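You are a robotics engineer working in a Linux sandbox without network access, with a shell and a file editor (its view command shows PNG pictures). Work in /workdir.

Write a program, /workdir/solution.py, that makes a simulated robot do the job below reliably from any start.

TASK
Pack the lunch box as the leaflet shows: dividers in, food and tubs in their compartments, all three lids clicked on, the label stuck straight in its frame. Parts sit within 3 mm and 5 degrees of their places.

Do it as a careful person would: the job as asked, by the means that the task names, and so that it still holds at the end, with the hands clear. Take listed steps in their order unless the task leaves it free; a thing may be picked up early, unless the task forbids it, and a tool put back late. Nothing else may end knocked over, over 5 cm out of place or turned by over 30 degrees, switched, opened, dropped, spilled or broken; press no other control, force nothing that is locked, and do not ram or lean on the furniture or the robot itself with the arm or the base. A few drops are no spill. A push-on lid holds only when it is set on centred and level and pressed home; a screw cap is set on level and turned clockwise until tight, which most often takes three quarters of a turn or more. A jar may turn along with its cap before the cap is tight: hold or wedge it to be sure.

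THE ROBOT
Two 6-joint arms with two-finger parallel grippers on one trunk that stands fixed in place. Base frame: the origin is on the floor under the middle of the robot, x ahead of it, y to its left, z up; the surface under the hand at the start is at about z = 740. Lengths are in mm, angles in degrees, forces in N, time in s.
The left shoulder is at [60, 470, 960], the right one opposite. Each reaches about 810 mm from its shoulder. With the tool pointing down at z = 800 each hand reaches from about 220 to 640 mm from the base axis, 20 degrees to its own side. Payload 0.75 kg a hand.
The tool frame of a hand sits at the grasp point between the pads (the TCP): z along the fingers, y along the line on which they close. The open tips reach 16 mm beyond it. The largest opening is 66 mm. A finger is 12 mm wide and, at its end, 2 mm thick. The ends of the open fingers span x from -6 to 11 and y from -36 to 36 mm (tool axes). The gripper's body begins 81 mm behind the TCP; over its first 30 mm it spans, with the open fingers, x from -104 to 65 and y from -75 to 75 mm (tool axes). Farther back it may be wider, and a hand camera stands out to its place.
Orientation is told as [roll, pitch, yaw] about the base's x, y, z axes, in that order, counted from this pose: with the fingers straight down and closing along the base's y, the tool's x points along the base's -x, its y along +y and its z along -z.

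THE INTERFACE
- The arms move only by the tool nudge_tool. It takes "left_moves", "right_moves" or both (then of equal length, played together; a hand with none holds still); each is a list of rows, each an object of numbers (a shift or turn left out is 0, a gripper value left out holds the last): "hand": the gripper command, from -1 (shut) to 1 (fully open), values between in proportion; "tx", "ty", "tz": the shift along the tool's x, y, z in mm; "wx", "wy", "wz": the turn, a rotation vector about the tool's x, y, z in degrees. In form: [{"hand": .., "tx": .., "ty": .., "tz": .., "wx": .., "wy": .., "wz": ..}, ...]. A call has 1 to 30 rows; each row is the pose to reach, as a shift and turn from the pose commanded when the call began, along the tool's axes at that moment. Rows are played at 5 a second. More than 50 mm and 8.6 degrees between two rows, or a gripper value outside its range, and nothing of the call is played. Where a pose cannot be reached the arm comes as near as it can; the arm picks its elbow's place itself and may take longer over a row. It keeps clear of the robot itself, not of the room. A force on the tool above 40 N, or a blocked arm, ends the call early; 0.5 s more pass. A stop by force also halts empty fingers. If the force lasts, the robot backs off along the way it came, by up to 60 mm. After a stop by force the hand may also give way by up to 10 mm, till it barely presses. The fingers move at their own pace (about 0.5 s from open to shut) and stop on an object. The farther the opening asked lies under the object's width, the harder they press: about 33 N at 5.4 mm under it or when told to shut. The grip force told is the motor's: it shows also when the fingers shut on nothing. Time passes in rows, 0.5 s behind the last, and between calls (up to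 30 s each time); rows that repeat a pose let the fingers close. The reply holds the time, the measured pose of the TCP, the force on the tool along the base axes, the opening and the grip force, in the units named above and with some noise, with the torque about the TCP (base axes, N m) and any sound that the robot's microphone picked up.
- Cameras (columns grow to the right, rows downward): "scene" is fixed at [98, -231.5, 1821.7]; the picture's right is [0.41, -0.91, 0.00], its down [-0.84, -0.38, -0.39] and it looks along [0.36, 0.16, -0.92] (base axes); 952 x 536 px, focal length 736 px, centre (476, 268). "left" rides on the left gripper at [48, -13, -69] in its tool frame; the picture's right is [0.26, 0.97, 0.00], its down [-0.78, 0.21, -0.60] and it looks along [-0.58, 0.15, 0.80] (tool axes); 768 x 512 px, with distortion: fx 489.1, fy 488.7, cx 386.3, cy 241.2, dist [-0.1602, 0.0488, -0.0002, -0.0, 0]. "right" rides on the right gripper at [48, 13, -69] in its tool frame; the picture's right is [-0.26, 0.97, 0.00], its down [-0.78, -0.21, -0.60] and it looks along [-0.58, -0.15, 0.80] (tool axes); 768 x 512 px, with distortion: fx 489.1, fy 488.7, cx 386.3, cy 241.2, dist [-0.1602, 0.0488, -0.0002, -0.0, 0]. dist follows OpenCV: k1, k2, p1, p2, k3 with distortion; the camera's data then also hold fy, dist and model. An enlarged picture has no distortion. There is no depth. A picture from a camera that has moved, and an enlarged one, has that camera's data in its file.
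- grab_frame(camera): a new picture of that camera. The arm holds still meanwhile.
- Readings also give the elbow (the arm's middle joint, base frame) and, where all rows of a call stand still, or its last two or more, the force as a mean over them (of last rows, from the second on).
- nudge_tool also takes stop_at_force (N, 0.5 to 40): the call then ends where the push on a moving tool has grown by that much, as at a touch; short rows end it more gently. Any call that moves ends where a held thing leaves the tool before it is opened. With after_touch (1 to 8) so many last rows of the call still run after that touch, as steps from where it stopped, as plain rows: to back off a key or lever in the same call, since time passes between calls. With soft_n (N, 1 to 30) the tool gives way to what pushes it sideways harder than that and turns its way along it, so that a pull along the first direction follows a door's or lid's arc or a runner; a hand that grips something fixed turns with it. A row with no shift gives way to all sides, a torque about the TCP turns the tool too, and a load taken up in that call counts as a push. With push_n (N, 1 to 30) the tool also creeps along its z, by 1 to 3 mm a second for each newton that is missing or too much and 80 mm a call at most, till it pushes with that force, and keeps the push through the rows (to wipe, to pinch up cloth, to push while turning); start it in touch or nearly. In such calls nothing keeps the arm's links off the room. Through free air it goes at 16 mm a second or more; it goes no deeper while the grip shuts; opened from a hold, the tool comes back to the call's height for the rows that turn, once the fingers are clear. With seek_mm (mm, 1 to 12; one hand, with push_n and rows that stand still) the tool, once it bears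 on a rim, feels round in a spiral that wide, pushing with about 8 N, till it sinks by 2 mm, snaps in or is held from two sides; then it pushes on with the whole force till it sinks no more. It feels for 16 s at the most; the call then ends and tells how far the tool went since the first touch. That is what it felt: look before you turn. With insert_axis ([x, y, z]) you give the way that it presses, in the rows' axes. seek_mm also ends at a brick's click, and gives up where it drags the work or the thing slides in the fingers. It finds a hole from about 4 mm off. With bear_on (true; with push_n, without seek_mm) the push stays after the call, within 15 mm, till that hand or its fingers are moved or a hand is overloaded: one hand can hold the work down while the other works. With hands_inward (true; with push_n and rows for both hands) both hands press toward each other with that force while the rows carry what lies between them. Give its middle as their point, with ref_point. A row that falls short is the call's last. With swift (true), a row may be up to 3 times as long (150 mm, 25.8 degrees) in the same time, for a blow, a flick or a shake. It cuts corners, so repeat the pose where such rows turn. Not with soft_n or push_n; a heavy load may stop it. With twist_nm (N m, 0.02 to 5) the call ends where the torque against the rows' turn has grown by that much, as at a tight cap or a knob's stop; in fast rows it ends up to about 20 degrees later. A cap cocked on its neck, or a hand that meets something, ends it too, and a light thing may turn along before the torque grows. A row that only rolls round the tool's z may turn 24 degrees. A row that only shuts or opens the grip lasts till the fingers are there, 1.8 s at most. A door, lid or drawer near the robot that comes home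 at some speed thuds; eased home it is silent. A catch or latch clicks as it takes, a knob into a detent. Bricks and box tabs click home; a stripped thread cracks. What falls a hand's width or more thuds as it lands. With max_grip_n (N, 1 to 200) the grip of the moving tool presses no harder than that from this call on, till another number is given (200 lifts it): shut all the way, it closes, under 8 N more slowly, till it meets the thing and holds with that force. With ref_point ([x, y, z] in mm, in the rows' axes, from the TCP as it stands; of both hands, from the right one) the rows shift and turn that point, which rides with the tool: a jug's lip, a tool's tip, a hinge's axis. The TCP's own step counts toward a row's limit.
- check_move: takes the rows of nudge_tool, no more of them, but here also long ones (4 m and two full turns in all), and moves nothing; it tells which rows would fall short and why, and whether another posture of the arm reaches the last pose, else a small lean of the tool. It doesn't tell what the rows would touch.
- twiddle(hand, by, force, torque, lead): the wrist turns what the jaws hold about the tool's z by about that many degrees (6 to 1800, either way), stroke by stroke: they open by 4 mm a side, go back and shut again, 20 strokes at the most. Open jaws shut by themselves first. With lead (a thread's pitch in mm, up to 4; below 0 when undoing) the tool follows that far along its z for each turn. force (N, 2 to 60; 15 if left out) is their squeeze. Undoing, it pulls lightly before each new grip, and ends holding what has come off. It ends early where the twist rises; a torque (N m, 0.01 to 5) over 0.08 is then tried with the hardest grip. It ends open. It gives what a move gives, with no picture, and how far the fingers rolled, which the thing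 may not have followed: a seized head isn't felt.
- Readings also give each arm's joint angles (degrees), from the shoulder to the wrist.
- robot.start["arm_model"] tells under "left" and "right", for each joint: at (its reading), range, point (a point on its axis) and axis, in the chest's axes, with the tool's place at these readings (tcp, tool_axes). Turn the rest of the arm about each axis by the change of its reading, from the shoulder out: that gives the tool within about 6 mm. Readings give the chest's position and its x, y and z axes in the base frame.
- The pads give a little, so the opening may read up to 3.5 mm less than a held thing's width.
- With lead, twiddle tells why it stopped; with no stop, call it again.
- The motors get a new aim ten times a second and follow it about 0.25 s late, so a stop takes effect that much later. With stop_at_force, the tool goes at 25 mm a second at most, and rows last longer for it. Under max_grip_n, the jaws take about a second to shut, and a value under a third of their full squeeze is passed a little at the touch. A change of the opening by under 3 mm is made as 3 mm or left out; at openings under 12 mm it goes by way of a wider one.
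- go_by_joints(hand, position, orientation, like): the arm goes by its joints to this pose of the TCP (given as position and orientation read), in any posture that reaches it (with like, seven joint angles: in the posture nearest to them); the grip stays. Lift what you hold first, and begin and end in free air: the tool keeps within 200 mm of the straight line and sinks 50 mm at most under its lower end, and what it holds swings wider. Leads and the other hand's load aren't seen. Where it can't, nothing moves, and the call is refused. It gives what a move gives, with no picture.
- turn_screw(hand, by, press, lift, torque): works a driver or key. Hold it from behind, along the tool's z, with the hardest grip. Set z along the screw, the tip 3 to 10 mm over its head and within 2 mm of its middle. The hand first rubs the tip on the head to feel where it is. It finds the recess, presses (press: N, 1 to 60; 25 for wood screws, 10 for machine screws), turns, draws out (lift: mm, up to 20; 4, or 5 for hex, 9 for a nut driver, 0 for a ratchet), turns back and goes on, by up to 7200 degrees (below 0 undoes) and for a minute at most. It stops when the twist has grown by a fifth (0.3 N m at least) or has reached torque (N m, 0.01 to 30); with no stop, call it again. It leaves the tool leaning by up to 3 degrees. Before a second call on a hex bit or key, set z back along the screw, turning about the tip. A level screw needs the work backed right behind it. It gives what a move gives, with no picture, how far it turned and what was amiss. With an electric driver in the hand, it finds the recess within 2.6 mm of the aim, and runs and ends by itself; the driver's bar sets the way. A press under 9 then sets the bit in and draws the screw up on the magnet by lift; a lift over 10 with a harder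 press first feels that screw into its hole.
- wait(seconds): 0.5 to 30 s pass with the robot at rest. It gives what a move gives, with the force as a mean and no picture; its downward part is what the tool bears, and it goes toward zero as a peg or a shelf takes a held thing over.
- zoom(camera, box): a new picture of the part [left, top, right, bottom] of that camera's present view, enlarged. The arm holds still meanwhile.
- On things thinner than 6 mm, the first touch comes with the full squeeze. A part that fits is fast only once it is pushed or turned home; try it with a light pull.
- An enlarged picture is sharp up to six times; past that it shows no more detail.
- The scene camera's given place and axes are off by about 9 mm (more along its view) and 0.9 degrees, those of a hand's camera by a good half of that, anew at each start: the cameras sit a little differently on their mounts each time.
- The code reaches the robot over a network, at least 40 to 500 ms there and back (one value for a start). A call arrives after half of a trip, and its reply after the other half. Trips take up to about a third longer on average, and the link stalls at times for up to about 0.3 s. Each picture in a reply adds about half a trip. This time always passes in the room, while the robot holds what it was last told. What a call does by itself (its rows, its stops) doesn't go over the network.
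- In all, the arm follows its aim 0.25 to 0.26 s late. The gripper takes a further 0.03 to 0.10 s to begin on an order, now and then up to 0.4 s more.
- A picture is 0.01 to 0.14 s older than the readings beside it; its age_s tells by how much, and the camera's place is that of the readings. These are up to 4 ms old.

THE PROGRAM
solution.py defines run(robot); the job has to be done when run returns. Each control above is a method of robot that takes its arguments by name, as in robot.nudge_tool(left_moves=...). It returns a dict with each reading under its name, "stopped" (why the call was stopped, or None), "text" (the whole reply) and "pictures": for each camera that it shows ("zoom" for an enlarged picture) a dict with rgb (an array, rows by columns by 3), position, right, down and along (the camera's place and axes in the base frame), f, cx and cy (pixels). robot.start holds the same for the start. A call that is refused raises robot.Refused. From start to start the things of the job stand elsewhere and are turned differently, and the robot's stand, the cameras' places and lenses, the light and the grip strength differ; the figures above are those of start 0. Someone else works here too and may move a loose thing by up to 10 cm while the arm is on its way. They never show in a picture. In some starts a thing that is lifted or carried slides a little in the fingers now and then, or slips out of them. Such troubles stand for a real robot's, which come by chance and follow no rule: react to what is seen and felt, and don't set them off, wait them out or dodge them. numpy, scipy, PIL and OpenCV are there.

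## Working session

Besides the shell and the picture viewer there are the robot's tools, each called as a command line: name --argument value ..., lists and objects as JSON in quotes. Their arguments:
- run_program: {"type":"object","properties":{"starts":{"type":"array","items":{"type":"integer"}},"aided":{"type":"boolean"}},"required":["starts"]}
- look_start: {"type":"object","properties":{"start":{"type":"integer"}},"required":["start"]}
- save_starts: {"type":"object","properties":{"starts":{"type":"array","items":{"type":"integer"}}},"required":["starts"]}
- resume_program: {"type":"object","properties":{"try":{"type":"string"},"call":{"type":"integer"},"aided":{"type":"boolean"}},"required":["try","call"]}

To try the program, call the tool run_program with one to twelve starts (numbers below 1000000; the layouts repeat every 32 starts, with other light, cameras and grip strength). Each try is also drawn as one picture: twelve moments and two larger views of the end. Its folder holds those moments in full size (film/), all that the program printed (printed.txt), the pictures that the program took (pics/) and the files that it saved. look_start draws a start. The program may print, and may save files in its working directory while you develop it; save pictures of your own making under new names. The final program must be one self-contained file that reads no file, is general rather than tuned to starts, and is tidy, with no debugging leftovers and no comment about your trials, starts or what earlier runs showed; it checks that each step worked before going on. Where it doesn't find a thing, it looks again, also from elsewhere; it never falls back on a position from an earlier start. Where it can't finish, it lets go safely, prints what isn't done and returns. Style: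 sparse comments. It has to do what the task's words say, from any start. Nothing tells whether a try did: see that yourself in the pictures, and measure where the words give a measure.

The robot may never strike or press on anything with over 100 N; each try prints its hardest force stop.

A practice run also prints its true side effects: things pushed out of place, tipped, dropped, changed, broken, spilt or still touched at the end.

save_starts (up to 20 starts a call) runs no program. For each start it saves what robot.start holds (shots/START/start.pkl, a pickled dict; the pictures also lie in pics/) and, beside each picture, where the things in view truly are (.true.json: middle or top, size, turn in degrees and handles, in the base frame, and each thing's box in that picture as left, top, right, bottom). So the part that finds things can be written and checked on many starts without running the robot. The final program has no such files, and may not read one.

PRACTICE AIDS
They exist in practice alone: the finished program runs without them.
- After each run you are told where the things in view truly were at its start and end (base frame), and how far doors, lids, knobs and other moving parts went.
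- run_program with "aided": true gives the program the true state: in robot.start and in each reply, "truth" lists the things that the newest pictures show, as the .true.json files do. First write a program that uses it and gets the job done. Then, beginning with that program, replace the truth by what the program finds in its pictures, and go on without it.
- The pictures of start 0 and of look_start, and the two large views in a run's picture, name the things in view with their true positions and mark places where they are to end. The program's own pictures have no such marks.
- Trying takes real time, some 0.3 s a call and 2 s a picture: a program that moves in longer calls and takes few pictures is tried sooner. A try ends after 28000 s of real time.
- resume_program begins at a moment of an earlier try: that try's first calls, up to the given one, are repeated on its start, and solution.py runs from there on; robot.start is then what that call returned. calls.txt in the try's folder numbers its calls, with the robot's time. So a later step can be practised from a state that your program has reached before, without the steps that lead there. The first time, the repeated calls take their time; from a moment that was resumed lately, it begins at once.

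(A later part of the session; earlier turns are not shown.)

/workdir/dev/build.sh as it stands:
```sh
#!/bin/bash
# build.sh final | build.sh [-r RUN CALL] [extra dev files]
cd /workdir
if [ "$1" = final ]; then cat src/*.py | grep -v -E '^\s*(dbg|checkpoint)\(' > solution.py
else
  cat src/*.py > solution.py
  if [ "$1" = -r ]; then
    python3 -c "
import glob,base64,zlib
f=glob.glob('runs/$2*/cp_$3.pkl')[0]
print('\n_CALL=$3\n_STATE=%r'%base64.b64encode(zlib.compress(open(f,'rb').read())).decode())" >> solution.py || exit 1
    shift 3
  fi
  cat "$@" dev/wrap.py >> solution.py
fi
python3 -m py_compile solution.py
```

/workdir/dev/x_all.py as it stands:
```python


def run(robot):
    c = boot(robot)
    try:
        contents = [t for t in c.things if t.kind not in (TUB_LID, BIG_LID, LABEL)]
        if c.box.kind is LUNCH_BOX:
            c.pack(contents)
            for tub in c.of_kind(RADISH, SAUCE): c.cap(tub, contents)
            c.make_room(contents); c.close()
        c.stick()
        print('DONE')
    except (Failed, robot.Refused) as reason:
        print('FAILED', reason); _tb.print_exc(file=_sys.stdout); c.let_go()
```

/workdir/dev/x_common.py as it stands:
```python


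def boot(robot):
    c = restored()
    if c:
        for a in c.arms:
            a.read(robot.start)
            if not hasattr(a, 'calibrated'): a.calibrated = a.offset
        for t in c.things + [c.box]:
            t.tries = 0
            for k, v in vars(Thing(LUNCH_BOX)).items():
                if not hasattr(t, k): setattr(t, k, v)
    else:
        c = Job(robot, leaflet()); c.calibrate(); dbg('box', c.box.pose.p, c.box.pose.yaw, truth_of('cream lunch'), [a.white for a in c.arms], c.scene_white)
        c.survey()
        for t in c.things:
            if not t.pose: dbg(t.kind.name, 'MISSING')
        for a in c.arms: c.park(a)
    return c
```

```bash
cd /workdir && cat src/70_job.py
```

```text
# ---------------------------------------------------------------- pick and place

SKIRT = 8.5
SMALL = (CROQUETTE, RIB, BITE, ROLL, RADISH, SAUCE, TUB_LID, CAPPED_TUB)
SLIDING = np.array([3.0, 0.7, 2.0, 0.5, 3.0, 2.0])


def holds(arm, kind):
    return arm.gap == 0 and arm.width > max(0.5, kind.width - 8)


class Packer(Cell):
    def lookout(self, arm, tool, thing, gap):
        """A pose close above a grasp from which the hand's camera sees the thing."""
        points, solids = hand_points(gap), self.solids()
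        for height in range(80 if thing.kind is BIG_LID else int(thing.kind.height - thing.kind.hold) + 22, 130, 6):
            for pose in (tool * Pose([14, 0, height / tool.R[2, 2]]), tool * Pose([0, 0, height / tool.R[2, 2]])):
                if clearance([pose], points, solids)[0] > 11 and arm.joints(pose, None, 2, 2) is not None:
                    return pose
        return tool.up(CARRY - TABLE)

    def spot(self, arm, thing):
        """Corrects a loose thing's pose by the hand's camera; for a thing in the box, the arm's."""
        kind, before = thing.kind, thing.pose
        if thing.box and kind is not BIG_LID:
            self.trimmed_glance(arm)
            return
        view = self.glance(arm)
        if isinstance(kind, Divider):
            pose, fitting, visible = fit_pose(kind, thing.pose, [view], LYING * [0, 1, 1, 1, 1, 0.3] + 0.01, 6.0)
            seen = fitting > 0.6 and visible > 0.06
            thing.put(pose, thing.box)
        elif kind is TUB_LID:
            seen = kind.traced(view, before)
            thing.put(seen or before)
        else:
            seen = self.resight(view, thing, 9, 0)
        if not seen:
            thing.put(before)
            # A thing that the scene camera has twice put in the same place is there.
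            if not (thing.last and norm(thing.last.p - before.p) < 3):
                thing.lose()
                raise Mishap("the %s isn't where it was" % kind.name)
        dbg("   spot", before.to(thing.pose)[[0, 1, 5]])

    def hide_others(self, view, thing):
        for solid in walls(self.box.pose, *BOX, 3):
            if (view.pose.p - solid.pose.p) @ unit((solid.pose.p - self.box.pose.p) * [1, 1, 0]) > 0:
                view.hide(solid.corners(), 2)
        for other in self.things:
            if other.box and other is not thing and other.seat.p[2] + other.kind.height > thing.seat.p[2] + 10:
                view.hide(other.pose(other.kind.hull), 1.2 * view.pixels_per_mm(other.pose.p))

    def take(self, thing, plan):
        """Returns the thing's pose in tool axes."""
        arm, kind = plan.arm, thing.kind
        wide = max(plan.gap, 36 * (kind in (LONG, SHORT)))
        self.travel(arm, self.lookout(arm, thing.pose * plan.taking, thing, wide), gap=wide)
        self.spot(arm, thing)
        if wide > plan.gap:
            arm.set_gap(plan.gap)
        tool = thing.pose * plan.taking
        height = max(kind.height - kind.hold + 12, min(arm.pose.p[2] - tool.p[2], 45))
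        above = tool * Pose([0, 0, height / tool.R[2, 2]])
        above = above if arm.joints(above, arm.q, 2, 2) is not None else tool.up(height)
        arm.go(above, speed=70)
        if plan.gap - grip_width(kind) < 12:
            arm.settle(above, 1.0, PAD, 2.5, 1.5)
        self.lower(arm, tool, 14 if thing.box else 45)
        # Rounded food that is gripped too high is squeezed out of the fingers.
        aim, tall = tool.up(-0.8 * (kind.rough > 1.5)), kind.height > 35
        arm.rest(aim, 1.0 if thing.box else 2.2 if tall else 1.5, PAD, 2.5 if tall else 1.5, 1.2, 3)
        width = arm.set_gap(0, kind.squeeze, slack=False)
        dbg("   grip", tool.to(arm.pose), "width %.1f force %.1f" % (width, arm.reply[arm.side + "_finger_force"]))
        if abs(width - kind.width) > 4.5 or width < 0.8 or arm.pose(PAD)[2] - aim(PAD)[2] > 4.5:
            arm.set_gap(plan.gap)
            raise Mishap("the fingers missed the %s" % kind.name)
        held, ideal = arm.pose.inv() * thing.pose, plan.hanging.inv()
        ideal.p[[0, 2]] += (held(plan.taking(PAD)) - ideal(plan.taking(PAD)))[[0, 2]]
        roll = np.degrees(np.arcsin(plan.taking.R[1, 2]))
        if kind in (LONG, SHORT) and abs(roll) > 12:
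            # Leaning fingers swing a divider's foot out and the rack with it, so that is drawn back.
            arm.go(arm.pose.shifted(thing.pose.R[:, 1] * (np.sign(roll) * 9 - roll)), speed=30, free=False)
        return ideal

    def lower(self, arm, goal, step, lag=4.5, speed=45):
        """Goes down in steps, so that whatever is in the way is only touched lightly."""
        way = arm.pose.p - goal.p
        way = way if norm(way[:2]) > 3.5 else UP * way[2]
        count = max(1, int(np.ceil((way[2] - 2) / step)))
        for left in range(count - 1, -1, -1):
            stage = goal.shifted(way * left / count)
            done = arm.go(stage, speed=speed)
            dbg("      lower", stage.to(arm.pose), arm.force)
            if not done or arm.pose.p[2] - stage.p[2] > lag:
                # This lag says nothing about where the command lies.
                arm.command = arm.sent if done else arm.command
                raise Mishap("the %s hand met something on its way down" % arm.side)

    def withdraw(self, arm):
        """Draws the open fingers back along their own length."""
        back = arm.pose * Pose([0, 0, -26])
        if arm.pose.p[2] < CARRY + 10 and arm.pose.R[2, 2] > -0.995 and arm.joints(back, arm.q, 2, 2) is not None:
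            arm.go(back, speed=50)

    def in_hand(self, arm, thing, held, views):
        if thing.kind in (LONG, SHORT):
            held = self.pivoted(arm, thing.kind, held, views[1])
            shift, fitting, gain = thing.kind.slid(views[0], arm.pose * held, 16)
            dbg("   slid %.1f fit %.2f gain %.2f" % (shift.p[0], fitting, gain))
            return held * shift if fitting > 0.9 and gain > 0.035 and norm(shift.p) > 3 else held
        sigma = SLIDING / thing.kind.rough ** np.array([0, 1, 0.5, 1, 1, 2])
        pose, fitting, visible = fit_pose(thing.kind.boxed, arm.pose * held, views, sigma, 7.0, arm.pose * Pose(PAD))
        dbg("   in hand", held.to(arm.pose.inv() * pose), "fit %.2f vis %.2f" % (fitting, visible), pose.p, "%.1f %.1f" % (pose.yaw, pose.tilt), truth_of("", pose.p))
        return arm.pose.inv() * pose if fitting > 0.35 and visible > 0.15 else held

    def pivoted(self, arm, kind, held, view):
        """Seen nearly edge-on, a divider shows no more than how far it has turned between the pads."""
        def turned_by(angle):
            return Pose(PAD, ry(angle)) * Pose(-PAD) * held

        def angle_of(pose):
            return held.to(arm.pose.inv() * pose)[4]

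        fits = [fit_pose(kind, arm.pose * turned_by(angle), [view], [1.5, 0.5, 1.5, 0.3, 8, 0.15], 3.0, arm.pose * Pose(PAD))
                for angle in (0, -7, 7, -14, 14, -20, 20)]
        pose, fitting, visible = max(fits, key=lambda fit: fit[1] * fit[2] - 0.0003 * abs(angle_of(fit[0])))
        angle = angle_of(pose)
        dbg("   pivoted %.1f fit %.2f vis %.2f" % (angle, fitting, visible), truth_of("", pose.p), Pose().to((arm.pose * turned_by(angle)).inv() * pose))
        return turned_by(angle) if fitting > 0.5 and visible > 0.04 and abs(angle) > 2.5 else held

    def tool_for(self, kind, goal, held, plan):
        """The tool's pose that brings the held thing to its goal; round and soft things aren't set level anew."""
        tool = goal * held.inv()
        if kind.round or kind.rough > 1:
            R = (goal * plan.hanging).R
            R = R if kind.round else rz(goal.yaw - Pose(R=R @ held.R).yaw) @ R
            middle = UP * kind.height / 2
            # Let go from leaning fingers, a thing slides a little down the lower one.
            tool = Pose(goal(middle) - R @ held(middle) - 2.4 * R[2, 1] * R[:, 1] * [1, 1, 0], R)
        return tool

    def carry(self, thing, plan, held, seat):
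        """Brings a gripped thing above its seat in the box or, with no seat, its spot on the table. Returns goal and held."""
        arm, kind = plan.arm, thing.kind
        goal = self.box.pose * seat if seat else plan.end
        tool = self.tool_for(kind, goal, held, plan)
        change = arm.pose.to(tool)
        if seat and norm(change[:3]) < 15 and norm(change[3:]) < 14 and kind not in (LONG, SHORT, TUB_LID, BIG_LID):
            arm.go(arm.pose.up(3), tool.up(3), speed=20)
            return goal, held
        # Long things hang far down once they turn in the fingers.
        level, look = (CARRY + 30, CARRY + 22) if kind in (LONG, SHORT, BIG_LID) else (CARRY + 10, CARRY)
        while look > CARRY and arm.joints(tool.up(look - goal.p[2]), None, 6, 2) is None:
            look -= 2
        above = tool.up(look - goal.p[2] if seat else 25)
        self.travel(arm, above, thing, held, level=level)
        if not holds(arm, kind):
            raise Mishap("the %s slipped out" % kind.name)
        if not seat:
            return goal, held
        views = [self.box_view()]
        # Under the big lid the rim shows too poorly for more than a check.
        if not self.resight_box(views[0], 12, 4, 0.55 if kind is BIG_LID else 0.78):
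            self.track_box()
        if norm((self.box.pose * seat).p - goal.p) > 12:
            raise Mishap("the box has moved")
        if norm(arm.pose.p - above.p) > 40:
            self.travel(arm, above, thing, held, level=level)
            views = [self.box_view()]
        if kind is BIG_LID:
            views.append(self.glance(arm))
        elif kind in (LONG, SHORT):
            views.append(self.trimmed_glance(arm, (arm.pose * held)(kind.hull)))
        else:
            views = [self.trimmed_glance(arm, (arm.pose * held)(kind.hull))]
            for other in self.things:
                if other.box and kind.marks is None:
                    views[0].hide(other.pose(other.kind.hull))
        return self.box.pose * seat, self.in_hand(arm, thing, held, views)

    def set_down(self, thing, plan, goal, held, boxed):
        arm, kind = plan.arm, thing.kind
        tool = self.tool_for(kind, goal, held, plan)
        middle = held(UP * kind.height / 2)
        if kind is BIG_LID and boxed:
            self.hook_on(arm, goal, held)
            arm.set_gap(24)
            return thing.put(goal, self.box)
        if kind in (LONG, SHORT):
            seat = self.box.pose.inv() * goal
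            self.slot_in(arm, thing, seat, held)
            goal = self.box.pose * seat
            arm.relax()
        elif boxed and kind is TUB_LID:
            arm.go(tool.up(9), speed=50)
            arm.settle(tool.up(9), 0.5, middle, 1.2, 1.0)
        elif boxed and arm.pose.p[2] > tool.p[2] + 15:
            entry = tool.up(TABLE + BOX[2] + 3 - goal.p[2])
            arm.go(entry, speed=50)
            arm.settle(entry, 1.2, middle, 2.0, 1.2)
        if kind not in (LONG, SHORT):
            self.lower(arm, tool.up(1.5), 16 if boxed else 30)
            arm.rest(tool.up(1.5), 0.7 if boxed else 2.5, middle, 1.2, 1.2, 6)
        dbg("   release", tool.to(arm.pose), arm.force)
        if not holds(arm, kind):
            raise Mishap("the %s slipped out" % kind.name)
        gap = self.room_to_open(arm, thing, goal.p[2] if kind is not TUB_LID else TABLE)
        if arm.set_gap(gap, slack=False) < gap - 1.5:
            # Fingers that are wedged between the walls would drag the box along.
            arm.set_gap(arm.width)
        self.withdraw(arm)
        thing.put(goal, self.box if boxed else None)

    def slot_in(self, arm, thing, seat, held):
        """Dips one end of a divider between its guides, sets it against that wall, and then lets the other end in."""
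        half, home = thing.kind.half[0], FLOOR - BOX[2]

        def tool(end, shift, first, second):
            slope = np.degrees(np.arcsin((second - first) / (2 * half)))
            return self.box.pose * seat * Pose([end * shift, 0, (first + second) / 2 - home], ry(end * slope)) * held.inv()

        def spare(end):
            q = arm.joints(tool(end, 5, -10, 9), arm.q, 0.5, 0.0)
            return -np.inf if q is None else min(np.abs(q - arm.limits.T).min(), abs(q[4]))

        def centre(which, first, second):
            arm.settle(tool(end, 0.3, first, second), 1.4, held([which * half, 0, 0]), 2.5, 0.7, 1)
            dbg("      centre", end, tool(end, 0.3, first, second).to(arm.pose), arm.force)

        def push(shift, first, second):
            """Returns whether the box gave way. It turns as it does, so the aim follows it."""
            nonlocal held
            tip, before = np.array([end * half, 0, 8]), self.box.pose * seat
            arm.go(tool(end, shift, first, second), speed=20, free=False)
            dbg("      slot", end, tool(end, shift, first, second).to(arm.pose), arm.force)
            seen = self.resight_box(self.box_view(), 12, 4)
            held = held * Pose([tip[0] - ((self.box.pose * seat).inv() * arm.pose * held)(tip)[0], 0, 0])
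            dbg("      drag", seen, (before.inv() * self.box.pose * seat)(tip) - tip, "%.2f" % (before.inv() * self.box.pose * seat).yaw)
            return not seen or end * ((before.inv() * self.box.pose * seat)(tip) - tip)[0] > 0.9

        # Each try drags the box a little, so the ends take turns where the arm allows.
        end = max((1, -1), key=spare)
        end, thing.dips = -end if thing.dips % 2 and spare(-end) > 8 else end, thing.dips + 1
        arm.go(tool(end, -5, 7, 26), speed=50)
        arm.settle(tool(end, -5, 7, 26), 1.2, held([end * half, 0, 0]), 2.0, 0.5, 6)
        arm.go(tool(end, -5, -3, 16), speed=20, free=False)
        if not any(push(shift, -8, 10) for shift in (3.5, 3, 3, 3, 3)):
            raise Mishap("the %s doesn't meet the wall" % thing.kind.name)
        centre(end, -8, 10)
        push(2, -12, -3.5)
        arm.go(tool(end, 0.8, -12, -3.5), tool(end, 0.5, -12, -8.5), speed=15, free=False)
        centre(-end, -12, -8.5)
        seated = tool(end, 0, home, home)
        try:
            self.lower(arm, tool(end, 0.3, -16, -16), 15, 5.5, 20)
            self.lower(arm, seated, 8, 6)
        except Mishap:
            # Caught at one end, it turns and wedges, and would lift the box unless it is set level first.
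            held = self.pivoted(arm, thing.kind, held, self.glance(arm))
            arm.go(tool(end, 0, -6, -6), speed=15, free=False)
            raise
        arm.go(seated.up(max(-5, arm.pose.p[2] - seated.p[2] - 6)), speed=20, free=False)

    def hook_on(self, arm, goal, held):
        """Hangs one corner of the big lid over the box, draws it against the walls and then lets the rest down."""
        far = -np.sign(held.inv().p[0])
        side = -np.sign(goal.inv()(arm.shoulder)[1])
        outward = np.array([far, side, 0.0])
        corner = outward * BOX + UP * SKIRT

        def tool(shift, height, lean):
            lid = goal * Pose(corner + shift * outward + height * UP, rot(lean * np.array([-5 * side, 3.5 * far, 0])))
            return lid * Pose(-corner) * held.inv()

        arm.go(tool(3, SKIRT + 5, 1), speed=40)
        arm.settle(tool(3, SKIRT + 5, 1), 1.2, held(corner), 1.5, 0.6)
        for stage in (tool(3, 1.5, 1), tool(-2.5, 1.5, 1), tool(-2.5, 0.5, 0.4), tool(-2, -1.5, 0)):
            arm.go(stage, speed=14, free=False)
            dbg("      hook", stage.to(arm.pose), arm.force, truth_of("cream"))

    def room_to_open(self, arm, thing, floor):
        """The opening that leaves the fingers about as far from other things as from the one they let go."""
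        solids = self.solids(thing) + [Solid(standing(0, 0, 0), 2000, 2000, floor - 1)]
        for play in (9, 7, 5.5, 4.5, 3.5):
            gap = min(OPENING, arm.width + 2 * play)
            if clearance([arm.pose], hand_points(round(gap)), solids)[0] > play / 2 - 1:
                break
        return gap

    def free_room(self):
        """Points of the table and the tray, and how far each is from anything that isn't a known loose thing."""
        centre, half = (440, 50), (250, 370)
        view = self.scene(centre, half)
        top, seen, grid = view.flat(view.rgb, centre, half, TABLE, 2.0)
        level = top.mean(2)
        plain = seen & (np.ptp(top, axis=2) < 0.14 * level) & (np.abs(np.log(level / cv2.medianBlur(level, 5))) < 0.05)
        plain &= np.abs(np.log(level / view.brightness)) < 0.35
        for thing in self.things:
            if thing.pose and thing.kind in SMALL:
                plain |= solid_of(thing.kind, thing.pose).distance(grid + 15 * UP) < 22
        plain[:3] = plain[-3:] = plain[:, :3] = plain[:, -3:] = False
        room = 2.0 * cv2.distanceTransform(cv2.medianBlur(plain.view(np.uint8), 3), cv2.DIST_L2, 5)
        return grid, np.minimum(room, solid_of(LUNCH_BOX, self.box.pose).distance(grid + 15 * UP))

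    def relay(self, thing, goal, solids, ground, aside):
        """The cost of going by way of a free spot, and the plan to that spot."""
        kind, (grid, room), best = thing.kind, ground, (np.inf, None)
        for solid in solids:
            room = np.minimum(room, solid.distance(grid + 8 * UP))
        reach = np.array([np.linalg.norm((grid - arm.shoulder)[..., :2], axis=-1) for arm in self.arms])
        distances = [norm((thing.pose.p - arm.shoulder)[:2]) for arm in self.arms]
        # The best spots are in easy reach of both hands; a far thing may first have to be drawn nearer to one.
        wishes = [(np.abs(reach.max(0) - 560), False)] * 6
        if min(distances) > 640 or aside:
            wishes += [(np.abs(reach[np.argmin(distances)] - 580), True)] * 4
        barred = (room < kind.half[1] + 7) | (np.linalg.norm(grid - thing.pose.p, axis=-1) < 100 * aside)
        cramped = 3 * np.maximum(kind.half[0] + 30 - room, 0) + 1e4 * barred
        for unease, roundabout in wishes:
            index = np.unravel_index((unease + cramped).argmin(), room.shape)
            if cramped[index] >= 1e4 or best[0] < 8:
                break
            for yaw in (0,) if kind.round else range(0, 180, 30):
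                spot = standing(*grid[index][:2], self.floor_at(grid[index]), yaw)
                if Solid(spot, *kind.half, 10, kind.corner).distance(grid[room < 1] + 5 * UP).min(initial=9) < 6:
                    continue
                second = best_plan(self.arms, kind, spot, goal, solids, self.leaflet)
                rest = second.cost if second else 14 if roundabout and (aside or unease[index] < 40) else np.inf
                first = rest < best[0] and best_plan(self.arms, kind, thing.pose, spot, solids, self.leaflet)
                if first and first.cost + rest < best[0]:
                    best = (first.cost + rest, first)
            cramped[np.linalg.norm(grid - grid[index], axis=-1) < 30] = 2e4
        return best

    def choose(self, thing, aside, ground, without=None):
        """The plan for a thing's next move, what it costs with what must follow, and whether it ends in the box."""
        kind, goal, solids = thing.kind, self.box.pose * thing.place, self.solids(thing, without)
        plan = not aside and best_plan(self.arms, kind, thing.pose, goal, solids, self.leaflet,
                                       (4, 2.5, 1) if thing.box and kind is not BIG_LID else (7, 4.5),
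                                       (lambda arm, q: 10 * self.covering(arm, q)) if kind is BIG_LID else None)
        cost = plan.cost if plan else np.inf
        if kind in SMALL and (not plan or cost > 12 and not thing.box):
            detour, first = self.relay(thing, goal, solids, ground(), aside)
            if detour + 6 < cost:
                return first, detour, False
        return plan, cost, True

    def in_the_way(self, thing, ground, most):
        """A neighbour, or something between the hands, without which a thing could be moved for less than most."""
        def distance(other):
            return min(norm(other.pose.p - thing.pose.p), 50 + norm(other.pose.p[:2] - [440, 0]) + 100 * bool(other.box))

        others = [other for other in self.things if other is not thing and other.pose and other.kind in SMALL]
        options = [(self.choose(thing, False, ground, other)[1], k, other)
                   for k, other in enumerate(sorted(others, key=distance)[:4])]
        return next((other for cost, _, other in sorted(options) if cost < most and self.choose(other, True, ground)[0]), None)

    def move(self, thing, aside=False):
        """One pick and place toward the thing's place, or to a spot aside. Returns whether it went to its place."""
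        kind, ground = thing.kind, functools.lru_cache(self.free_room)
        if self.tumbled(thing):
            plan = not thing.box and rolling_plan(self.arms, kind, thing.pose, thing.foot, self.solids(thing), self.leaflet)
            dbg("ROLL", plan and (plan.cost, plan.arm.side, 180 - plan.taking.tilt, 180 - plan.hanging.tilt))
            if plan:
                return self.follow(thing, plan, False)
            aside = True
        plan, cost, boxed = self.choose(thing, aside, ground)
        neighbour = (cost > 30 and not aside or not plan and thing.foot is not None) and self.in_the_way(thing, ground, cost - 14)
        if neighbour:
            self.fetch(neighbour, aside=True)
            return False
        if not plan:
            raise Stuck("the %s can't be brought to its place" % kind.name)
        dbg(thing.kind.name, plan.arm.side, "boxed" if boxed else "relay", "cost %.1f lean %.0f" % (plan.cost, 180 - plan.taking.tilt), plan.end.p, plan.arm.joints(thing.pose * plan.taking), plan.arm.joints(plan.end * plan.hanging))
        return self.follow(thing, plan, boxed)

    def follow(self, thing, plan, boxed):
        boxed = self.deliver(thing, plan, self.take(thing, plan), boxed)
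        self.park(plan.arm)
        return boxed

    def tumbled(self, thing):
        """Whether a bite that has fallen lies the wrong way up."""
        if thing.falls and thing.kind is BITE:
            view = self.scene(thing.pose.p, 30)
            self.hide_others(view, thing)
            thing.foot = BITE.foot(view, thing.pose)
            dbg("LOOK", thing.pose.p, truth_of("bite", thing.pose.p), thing.foot)
        return thing.foot is not None

    def deliver(self, thing, plan, held, boxed):
        """Carries a gripped thing to the end of its plan; if it won't go there, back to where it came from."""
        arm, kind, seat = plan.arm, thing.kind, self.box.pose.inv() * plan.end if boxed else None
        origin, back = (thing.pose, thing.box and thing.seat), False
        thing.lose()
        for attempt in range(6):
            try:
                goal, held = self.carry(thing, plan, held, seat)
                self.set_down(thing, plan, goal, held, bool(seat))
                return boxed and not back
            except Mishap as mishap:
                dbg("   mishap", mishap)
                if not holds(arm, kind):
                    thing.falls += 1
                    thing.lose((arm.pose * held).p)
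                    if seat and norm((self.box.pose * seat).p - thing.last.p) < 25 and kind not in (LONG, SHORT):
                        thing.put(self.box.pose * seat, self.box)
                    raise
                if (attempt > 2 or isinstance(mishap, OutOfReach)) and kind not in (LONG, SHORT):
                    (plan.end, seat), back = origin, True
        raise Failed("the %s doesn't go into its place" % kind.name)

    def fetch(self, thing, aside=False):
        """Goes on until a thing has been set down at its place, or aside."""
        spotted = False
        while True:
            checkpoint(self)
            thing.tries += 1
            if thing.tries > 16:
                raise Failed("the %s isn't in its place" % thing.kind.name)
            try:
                if not thing.pose:
                    self.find(thing)
                if not thing.box and not spotted:
                    self.update(thing)
                spotted = False
                if self.move(thing, aside) or aside and not thing.box:
                    return
            except Mishap as mishap:
                dbg("   mishap", mishap)
                spotted = isinstance(mishap, OutOfReach)
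                for arm in self.arms:
                    if arm.gap:
                        self.withdraw(arm)
                    self.park(arm)
                self.inspect()
                if not aside and thing.miss()[0] < 2.3 and thing.miss()[1] < 4:
                    return

    def inspect(self):
        """Measures where the things in the box lie."""
        view = self.track_box()
        blocked = view.hidden.copy()
        for thing in self.things:
            view.hidden = blocked.copy()
            if thing.slotted:
                self.resight_divider(view, thing)
            elif thing.box:
                self.hide_others(view, thing)
                seen = self.resight(view, thing, 8, 2 if thing.kind.half[0] > 50 else 12)
                dbg("   lies", thing.kind.name, seen, thing.place.to(thing.seat)[[0, 1]], "%.1f" % wrap(thing.seat.yaw - thing.place.yaw, 180), true_seat(thing))
                if not seen and self.shown(view, thing):
                    thing.lose()
                else:
                    self.tumbled(thing)

    def resight_divider(self, view, thing):
        """The one that went in last may stand with an end beside its guides."""
        newest = thing is [other for other in self.things if other.box][-1]
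        for first, second in itertools.product((0, 7.5, -7.5) if newest else (0,), repeat=2):
            guess = standing(0, (first + second) / 2, 0, np.degrees((second - first) / (2 * thing.kind.half[0])))
            pose, fitting, _ = fit_pose(thing.kind, self.box.pose * thing.place * guess, [view],
                                        [0.01, 0.6, 0.02, 0.02, 0.02, 0.3 if first or second else 0.09], 1.5)
            dbg("   lies", thing.kind.name, "%.2f" % fitting, first, second, (self.box.pose * thing.place).to(pose)[[0, 1]], true_seat(thing))
            if fitting > 0.7:
                return thing.put(pose, self.box)

    def shown(self, view, thing):
        return view.shows(thing.pose(thing.look.outline(thing.pose, view.pose.p)[0])).mean() > 0.4

    def pack(self, things):
        """Moves the things in their order until all lie in their places."""
        while True:
            amiss = [thing for thing in things if max(thing.miss()[0], 0.62 * thing.miss()[1]) > thing.limit]
            for thing in things:
                thing.limit = thing.limit if thing in amiss else max(thing.limit, 2.3)
            if not amiss:
                return
            thing, middle_bite = amiss[0], self.of_kind(BITE)[-1]
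            thing.placings += bool(thing.box)
            thing.limit = 1.7 + 0.25 * thing.placings
            try:
                if thing.kind is BITE and thing is not middle_bite and middle_bite.box:
                    self.fetch(middle_bite, aside=True)
                self.fetch(thing)
            except Stuck:
                if thing.miss()[0] > 10 or thing.miss()[1] > 16:
                    raise
                thing.limit = 10
            self.inspect()
```

```bash
cd /workdir && cat src/80_lids.py; cat dev/x_drop.py dev/sum.sh dev/score.py dev/ev.sh
```

```text
# ---------------------------------------------------------------- lids and label

TIP = np.array([2.5, 0.0, 16.2])
# The label bends at its thirds; it is pinched this deep at its near end.
FOLD, DEPTH = 70 / 3, 10.5
# How far it draws back as it is let go.
SLACK = 0.5


def pinch(turn, flip):
    """The tool's pose about the label's near fold."""
    R = rz(90 + turn) @ np.array([[0.0, 0, 1], [1, 0, 0], [0, 1, 0]]) @ rz(flip)
    return Pose([0, DEPTH - FOLD, 0], R) * Pose(-TIP)


def peeling(label, grip, slope):
    """The opening, and the tool's poses: before the label, round its end, bending that up, gripping it, and lifted."""
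    tangent, fold = np.tan(np.radians(slope)), label * Pose([0, FOLD - 35, 0], rx(-slope))
    depth = 8.5 + 4.5 * tangent
    gap = depth * tangent + 10.5
    around = fold * Pose(rx(slope) @ [0, -FOLD, 0] + [0, FOLD + depth - DEPTH, gap / 2 - 4.5]) * grip
    rise = 4.5 * np.hypot(1, tangent) + FOLD * np.sin(max(0, np.radians(slope) - np.arcsin(min(1, gap / 2 / FOLD))))
    return gap, around * Pose([0, 0, -22]), around, around.up(rise), fold * grip, (fold * grip).up(22)


def laying(frame, grip, steep, slope):
    """The tool's pose at which the label's far edge lies on its line and its far third has this slope.

    Below zero that third lies flat and the middle one comes down too.
    """
    far, middle = max(slope, 0), max((steep + 1.9 * slope) / 2.9, 2)
    return frame * Pose([0, 35, 0] + (rx(-far) + rx(-middle)) @ [0, -FOLD, 0], rx(-steep)) * grip


def level(pose, z):
    return standing(*pose.p[:2], z, pose.yaw)


class Job(Packer):
    def fingertips(self, point):
        """The arm and the tool's pose that best put the shut fingers on a point from above."""
        options = []
        for arm, pitch in itertools.product(self.arms, (0, 10, 20, 30)):
            tool = Pose(point, rz(bearing(point - arm.shoulder)) @ ry(-pitch) @ DOWNWARD) * Pose(-TIP)
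            found = reach_cost(arm, tool, 40)
            if found:
                options.append((found[0] + pitch / 4, len(options), arm, tool))
        if not options:
            raise Failed("no hand reaches the place to press")
        return min(options)[2:]

    def poise(self, point):
        arm, tool = self.fingertips(point)
        for _ in range(3):
            try:
                self.travel(arm, tool.up(22), gap=0, level=CARRY + 15)
                arm.go(tool.up(7), speed=40)
                arm.settle(tool.up(7), 1.0, TIP, 1.5, 1.5)
                return arm, tool
            except Mishap as mishap:
                dbg("   mishap", mishap)
                self.park(arm)
        raise Failed("the %s hand doesn't get to where it has to press" % arm.side)

    def snaps(self):
        return sum(arm.snaps for arm in self.arms)

    def press(self, point, most):
        """Presses harder and harder on a point until something snaps."""
        arm, tool = self.poise(point)
        q, snaps = arm.joints(tool, arm.q, 0.5, 0.0), arm.snaps
        for force in range(0, most + 1, 5):
            start, end = arm.command, arm.pressing(q, TIP, force)
            done = arm.send([start + (end - start) * part for part in (0.4, 0.8, 1.0)])
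            dbg("      press", force, tool.to(arm.pose), arm.force)
            if arm.snaps > snaps or not done:
                break
        arm.send([arm.pressing(q, TIP, 0)] * done + [q])
        arm.go(tool.up(20), speed=50)
        self.park(arm)

    def clicked_on(self, lid):
        """Sets a lid on and presses it. Returns whether it was heard to snap."""
        snaps = self.snaps()
        self.fetch(lid)
        view = self.track_box() if lid.kind is TUB_LID else self.scene(lid.pose.p, 140)
        seen = self.resight(view, lid, 10, 4)
        dbg("   lid lies", seen, lid.place.to(lid.seat), true_seat(lid))
        if lid.miss()[0] < (5 if lid.kind is TUB_LID else 20):
            self.press(lid.pose(UP * lid.kind.height), 15 if self.snaps() > snaps else 50)
        return self.snaps() > snaps

    def cap(self, tub, contents):
        """Clicks a round lid on a tub; from then on the two are one thing."""
        lid = self.of_kind(TUB_LID)[0]
        for _ in range(5):
            lid.place = tub.seat.up(25.5)
            if self.clicked_on(lid):
                self.things.remove(lid)
                tub.kind, tub.seat = CAPPED_TUB, level(lid.seat, FLOOR)
                tub.limit, tub.placings = 1.6, 0
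                self.inspect()
                return self.pack(contents)
            self.fetch(lid, aside=True)
            self.inspect()
            self.pack(contents)
        raise Failed("the lid doesn't click on the %s" % tub.kind.name)

    def make_room(self, contents):
        """Draws the box by its far wall off the robot's platform, if the big lid would meet that."""
        for _ in range(3):
            lack = 13 - PLATFORM.distance(self.box.pose(BIG_LID.hull)).min()
            if lack < 0:
                return
            side = max(np.r_[np.eye(3)[:2], -np.eye(3)[:2]], key=lambda way: self.box.pose.R[0] @ way)
            arm, tool = self.poise(self.box.pose(side * (BOX - 17) + [0, 20 * side[0], BOX[2] - 8]))
            outward = self.box.pose.R @ side
            arm.go(tool, tool.shifted(outward * (lack + 19)), speed=15, free=False)
            dbg("   drawn", lack, tool.to(arm.pose), arm.force)
            arm.go(arm.pose.shifted(-6 * outward), speed=15)
            self.park(arm)
            self.inspect()
            self.pack(contents)

    def close(self):
        """Clicks the big lid on; from then on the box is known by the lid's frame."""
        lid = self.of_kind(BIG_LID)[0]
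        for _ in range(5):
            if self.clicked_on(lid):
                yaw = self.box.pose.yaw
                self.things = self.of_kind(LABEL)
                self.box.kind = CLOSED_BOX
                self.box.put(standing(*lid.pose.p[:2], TABLE, yaw + wrap(lid.pose.yaw - yaw, 180)))
                return
            lid.put(lid.pose.up(TABLE + BOX[2] - 2.5 - lid.pose.p[2]), self.box)
        raise Failed("the big lid doesn't click on")

    def frame(self):
        return self.box.pose.up(CLOSED_BOX.height)

    def label_plan(self, label):
        """The arm, its grip, and how steep the label's end is as it is taken and as it is laid."""
        solids = self.solids(label) + [Solid(standing(0, 0, 0), 2000, 2000, TABLE)]

        def cost(arm, tools, gap):
            joints = [arm.joints(tool, None, 10, 6) for tool in tools]
            span = min(norm(tool([0, 0, -arm.hand]) - arm.shoulder) for tool in tools)
            if any(q is None for q in joints) or span < 220 or np.ptp(joints, axis=0).max() > 70:
                return np.inf
            points = hand_points(round(gap))
            room = clearance(tools, points[points[:, 2] < -25], solids).min()
            bend = min(abs(q[4]) for q in joints)
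            if room < 6 or bend < 11:
                return np.inf
            return max(0, 18 - room) ** 2 / 12 + max(0, 22 - bend) ** 2 / 15 + max(0, 235 - span) / 5 + (joints[0][5] / 150) ** 4

        options = []
        for arm, turn, flip in itertools.product(self.arms, (0, -12, 12, -24, 24), (180, 0)):
            grip = pinch(turn, flip)
            takes = [(cost(arm, poses, gap) + ((slope - 25) / 14) ** 2, slope) for slope in range(15, 56, 5)
                     for gap, *poses in [peeling(label.pose, grip, slope)]]
            lays = [(cost(arm, [laying(self.frame(), grip, steep, slope) for slope in (steep, -90)], 8)
                     + ((steep - 55 - flip / 30) / 14) ** 2, steep) for steep in range(55, 86, 5)]
            options.append((min(takes)[0] + min(lays)[0] + (turn / 12) ** 2, len(options), arm, grip, min(takes)[1], min(lays)[1]))
        dbg("label plan", min(options)[:2], min(options)[4:])
        if min(options)[0] == np.inf:
            raise Failed("the label can't be brought to its frame")
        return min(options)[2:]

    def peel(self, label, arm, grip, slope):
        gap, before = peeling(label.pose, grip, slope)[:2]
        self.travel(arm, before, gap=gap, level=CARRY + 30)
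        pose, fitting, visible = fit_pose(LABEL, label.pose, [self.glance(arm)], [4, 4, 3, 0.5, 0.5, 2], 9.0)
        dbg("   label", label.pose.to(pose), "fit %.2f vis %.2f" % (fitting, visible), truth_of("label"))
        if fitting < 0.6 or visible < 0.25:
            raise Mishap("the label isn't where it was")
        _, before, around, bending, gripping, lifted = peeling(pose, grip, slope)
        arm.go(before, around * Pose([0, 0, -7]), speed=30)
        arm.settle(around * Pose([0, 0, -7]), 1.5, TIP, 1.5, 1.5)
        arm.go(around, bending, gripping, speed=25, free=False)
        dbg("   pinch", gripping.to(arm.pose), arm.width, self.glance(arm) and truth_of("label"))
        arm.set_gap(0, slack=False)
        dbg("   pinched", gripping.to(arm.pose), arm.width, self.glance(arm) and truth_of("label"))
        arm.go(lifted, speed=20, free=False)

    def frame_seen(self, views, frame, reach=0):
        """The frame's pose by its thin lines in these views, or None."""
        lines, top = [view.ridges(6, frame.p) for view in views], Pose(UP * CLOSED_BOX.height)
        box = frame * top.inv()
        if reach:
            box = (search(lines[0], CLOSED_BOX, box.p, reach, box.p[2], box.yaw, 3, True) + [(0, box)])[0][1]
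        # One edge of a line is easily taken for the other, so the fit starts from either side too.
        fits = [fit_pose(CLOSED_BOX, guess, lines, [2, 2, 1, 0.02, 0.02, 2], 2.5, guess * top)
                for guess in (box * Pose([x, 0, 0]) for x in (0, -2.5, 2.5))]
        box, fitting, visible = max(fits, key=lambda fit: fit[1] - 0.015 * norm(fit[0].p - box.p))
        dbg("      frame", (frame.inv() * box * top).p, "%.1f fit %.2f vis %.2f" % ((frame.inv() * box).yaw, fitting, visible))
        return box * top if fitting > 0.5 and visible > 0.2 else None

    def label_miss(self, view, frame, slope):
        """Where the label would come to lie, in the frame's axes, by its red band."""
        edge = Pose([0, BAND.half[1], 0])
        tilted = Pose(R=rx(-slope)) * edge.inv()
        band = frame * Pose([0, 35, 0]) * tilted
        for _, pose in search(view, BAND, band.p, 18, band.p[2], band.yaw, 12)[:2]:
            line = frame * level(frame.inv() * pose * edge, 0)
            band, fitting, visible = fit_pose(BAND, line * tilted, [view], [4, 4, 0.4, 5 if slope else 1, 1, 5], 4.0, line)
            miss = level(frame.inv() * band * edge, 0) * Pose([0, -35, 0])
            dbg("      band", miss.p, "%.1f tilt %.0f fit %.2f vis %.2f" % (miss.yaw, band.tilt, fitting, visible), truth_of("label"), truth_of("cream"))
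            if fitting > 0.6 and visible > 0.4:
                return miss
        raise Mishap("the label isn't seen over its frame")

    def steer(self, arm, grip, steep, overview, frame, creep):
        """Steers the label while only its far edge touches. Returns the frame to aim at and the true grip."""
        aim, slope = frame, steep - 40
        arm.go(laying(aim, grip, steep, steep), speed=25)
        for step in range(8):
            tool = laying(aim, grip, steep, slope)
            arm.go(tool, speed=25)
            arm.settle(tool, 0.7 if step else 2.0, TIP, 1.2, 0.8)
            view = self.glance(arm)
            frame = self.frame_seen([overview, view], frame) or frame
            miss = self.label_miss(view, frame, slope).shifted([0, creep, 0])
            # What the label is off along its length comes of how deep it is gripped.
            aim = level(arm.pose * tool.inv() * aim, frame.p[2]) * miss.inv()
            deeper = np.array([0, (frame.inv() * aim).p[1], 0])
            aim, grip = aim * Pose(-deeper), grip.shifted(deeper)
            if slope < 18 and norm(miss.p) < 1.1 and abs(miss.yaw) < 1.7:
                break
            slope = 14
        return aim, grip

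    def lay(self, label, arm, grip, steep):
        """Lowers the label into its frame and lets go if it lies right; else peels it off again."""
        creep = 0.0
        for landing in range(4):
            self.travel(arm, laying(self.frame(), grip, steep, steep).up(12), label,
                        (Pose([0, FOLD - 35, 0]) * grip).inv(), level=CARRY + 30 * (landing == 0))
            # From lower down the frame's sides are out of sight, so this view stays in use.
            overview = self.glance(arm)
            frame = self.frame_seen([overview], self.frame(), 12)
            if not frame:
                raise Mishap("the frame isn't where it was")
            aim, grip = self.steer(arm, grip, steep, overview, frame, creep)
            tools = [laying(aim, grip, steep, slope) for slope in (steep, 14, 6, 0, -12, -90)]
            arm.go(*tools[2:], speed=15, free=False)
            view = self.glance(arm)
            miss = self.label_miss(view, self.frame_seen([overview, view], frame) or frame, 0).shifted([0, -SLACK, 0])
            if max(norm(miss.p) / 3, abs(miss.yaw) / 5) < 0.62 + 0.1 * landing:
                break
            creep += 0.7 * miss.p[1]
            arm.go(*tools[-2::-1], speed=15, free=False)
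        else:
            raise Mishap("the label doesn't come to lie straight")
        arm.set_gap(8, slack=False)
        away = tools[-1].shifted(aim.R @ [0, -9, 0]) * Pose([0, 0, -12])
        arm.go(away, away.up(25), speed=20)
        label.put(self.frame(), self.box)

    def rub_down(self):
        spots = [self.frame()([x, y, 0]) for y in (FOLD, 0, -FOLD) for x in (-12, 12)]
        arm, first = self.poise(spots[0])
        commands = []
        for spot in spots:
            tool = first.shifted(spot - spots[0])
            above, q = (arm.joints(tool.up(height), arm.q, 0.5, 0.0) for height in (8, 0))
            commands += [above] * 2 + [arm.pressing(q, TIP, force) for force in (0, 6, 10, 10, 10, 0)] + [above]
        arm.send(commands)
        arm.go(tool.up(25), speed=50)
        self.park(arm)

    def stick(self):
        label, peeled = self.of_kind(LABEL)[0], False
        for _ in range(4):
            checkpoint(self)
            try:
                self.track_box()
                peeled = peeled and not self.resight(self.scene(label.pose.p, 90), label, 8, 4)
                if not peeled:
                    self.update(label)
                    arm, grip, slope, steep = self.label_plan(label)
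                    self.peel(label, arm, grip, slope)
                    peeled = True
                self.lay(label, arm, grip, steep)
                break
            except Mishap as mishap:
                dbg("   mishap", mishap)
                self.park(self.right)
                self.park(self.left)
        else:
            raise Failed("the label isn't on the lid")
        self.rub_down()
        view = self.track_box()
        miss = self.label_miss(view, self.frame_seen([view], self.frame()) or self.frame(), 0)
        if norm(miss.p) > 3 or abs(miss.yaw) > 5:
            raise Failed("the label doesn't lie straight in its frame")

    def undone(self):
        return [thing.kind.name for thing in self.things
                if thing.kind in (TUB_LID, BIG_LID, LABEL) or thing.miss()[0] > 3 or thing.miss()[1] > 5]

    def let_go(self):
        """Sets down whatever a hand still holds and takes the hands away."""
        for arm in self.arms:
            try:
                if arm.gap == 0 and arm.width > 0.8:
                    arm.go(arm.pose.up(TABLE + 8 - arm.pose(TIP)[2]), speed=25, free=False, stop_at_force=8)
                    arm.set_gap(min(OPENING, arm.width + 12))
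                self.park(arm)
            except (Failed, self.robot.Refused):
                continue

    def run(self):
        contents = [thing for thing in self.things if thing.kind not in (TUB_LID, BIG_LID, LABEL)]
        self.calibrate()
        self.survey()
        for arm in self.arms:
            self.park(arm)
        self.pack(contents)
        for tub in self.of_kind(RADISH, SAUCE):
            self.cap(tub, contents)
        self.make_room(contents)
        self.close()
        self.stick()


def leaflet():
    """The things in the order of packing. X runs along the box to the right, Y to the back."""
    return [Thing(LONG), Thing(SHORT, -40, yaw=90), Thing(SHORT, 40, yaw=90),
            Thing(CROQUETTE, -80, 43), Thing(RIB, 0, 43),
            Thing(BITE, 61, 61.5), Thing(BITE, 100, 61.5), Thing(BITE, 80.5, 25),
            Thing(ROLL, -80, -63), Thing(ROLL, -80, -23),
            Thing(RADISH, 0, -43), Thing(SAUCE, 80, -43), Thing(TUB_LID), Thing(TUB_LID),
            Thing(BIG_LID, z=BOX[2] - SKIRT), Thing(LABEL)]


def run(robot):
    job = Job(robot, leaflet())
    try:
        job.run()
        print("The lunch box is packed, closed and labelled.")
    except Exception as reason:
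        print("Not finished: %s. Still to do: %s." % (reason, ", ".join(job.undone())))
        job.let_go()


_carry = Packer.carry
def _dropping(self, thing, plan, held, seat):
    if thing.kind is BITE and seat and not thing.falls and thing is not self.of_kind(BITE)[1]:
        rng = np.random.default_rng(int(abs(self.home[0]) * 100) + thing.tries + int(thing.place.p[0]))
        goal = self.box.pose * seat.shifted([rng.uniform(-45, -10), rng.uniform(-60, 0), 0])
        tool = self.tool_for(thing.kind, goal, held, plan)
        self.travel(plan.arm, tool.up(CARRY + 10 - goal.p[2]), thing, held)
        plan.arm.set_gap(45); plan.arm.set_gap(0)
        dbg('DROPPED', goal.p)
        raise Mishap('test drop')
    return _carry(self, thing, plan, held, seat)
Packer.carry = _dropping
def run(robot):
    c = boot(robot)
    try:
        c.pack(c.things[:8]); print('DONE')
    except (Failed, robot.Refused) as reason:
        print('FAILED', reason); _tb.print_exc(file=_sys.stdout); c.let_go()
    c.box_view(); dbg('END', truth_of('bite'))
#!/bin/bash
# sum.sh RUN : troubles of each start
for d in /workdir/runs/$(printf %03d $1)_*; do echo "== $(basename $d)"; grep -E "mishap|FAILED|DONE|<call.*(stopped|reach)|refused|Error|MISSING|^real" $d/dev.txt | cut -c1-${2:-130}; done
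exec(open('/workdir/dev/lib.py').read())
import re
W={'long divider':[(0,0)],'short divider':[(-40,0),(40,0)],'small croquette':[(-80,43)],'glazed rib':[(0,43)],'chicken bite':[(61,61.5),(100,61.5),(80.5,25)],
 'rice roll slice':[(-80,-63),(-80,-23)],'radish tub':[(0,-43)],'sauce tub':[(80,-43)],'round tub lid':[(0,-43),(80,-43)],'lunch box label':[(0,0)]}
def score(T):
    b=[t for t in T if 'cream' in t['name']][0]; ins=[t for t in T if t['name'] in W]
    def errs(yaw,c):
        B=standing(*c,0,yaw); out=[]
        for t in ins:
            p=B.inv()(t['centre'])[:2]; e=min((p-w for w in np.array(W[t['name']],float)),key=norm); out.append(e)
        return np.array(out)
    yaw=min((b['yaw'],b['yaw']+180),key=lambda y:np.abs(errs(y,b['centre'][:2])).sum())
    ys=[wrap(t['yaw']-yaw,90) for t in ins if 'divider' in t['name']]+[0,0]; yaw+=np.clip(np.mean(ys),-.5,.5)
    E=errs(yaw,b['centre'][:2]); txt=[]
    for t,e in zip(ins,E):
        a=wrap(t['yaw']-yaw,90) if any(w in t['name'] for w in('croq','rib','label','divider')) else 0
        if norm(e)>2.0 or abs(a)>3 or t.get('tilt',0)>2 or 'label' in t['name']: txt.append('%s %.1f(%.1f,%.1f) a%.0f t%s z%d'%(t['name'].split()[-1],norm(e),*e,a,t.get('tilt'),t['centre'][2]))
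    return len(ins),txt
if __name__=='__main__':
  for d in sorted(glob.glob('/workdir/runs/%03d_*'%int(sys.argv[1]))):
    n=os.path.basename(d); txt=open(d+'/dev.txt').read()
    if 'DONE' not in txt: print(n,'not done'); continue
    T=[r['truth'] for _,_,r in load(n) if r.get('truth') and r['pictures']][-1]
    print(n,'landings',len(re.findall(r'\]       band .* tilt [0-4] ',txt))-1,*score(T))
#!/bin/bash
# ev.sh run first last [drop] : the log between two calls without routine lines
awk -v a=$2 -v b=$3 '{ if (match($0,/^\[[0-9]+\]/)) n=substr($0,2,RLENGTH-2)+0; if (n>=a && n<=b) print }' /workdir/runs/$1/dev.txt | grep -v -E "${4:-sight|traced|lies| way | came }" | cut -c1-${5:-190}
```

```bash
cd /workdir && dev/build.sh dev/x_common.py dev/x_all.py
```

```text
(no output)
```

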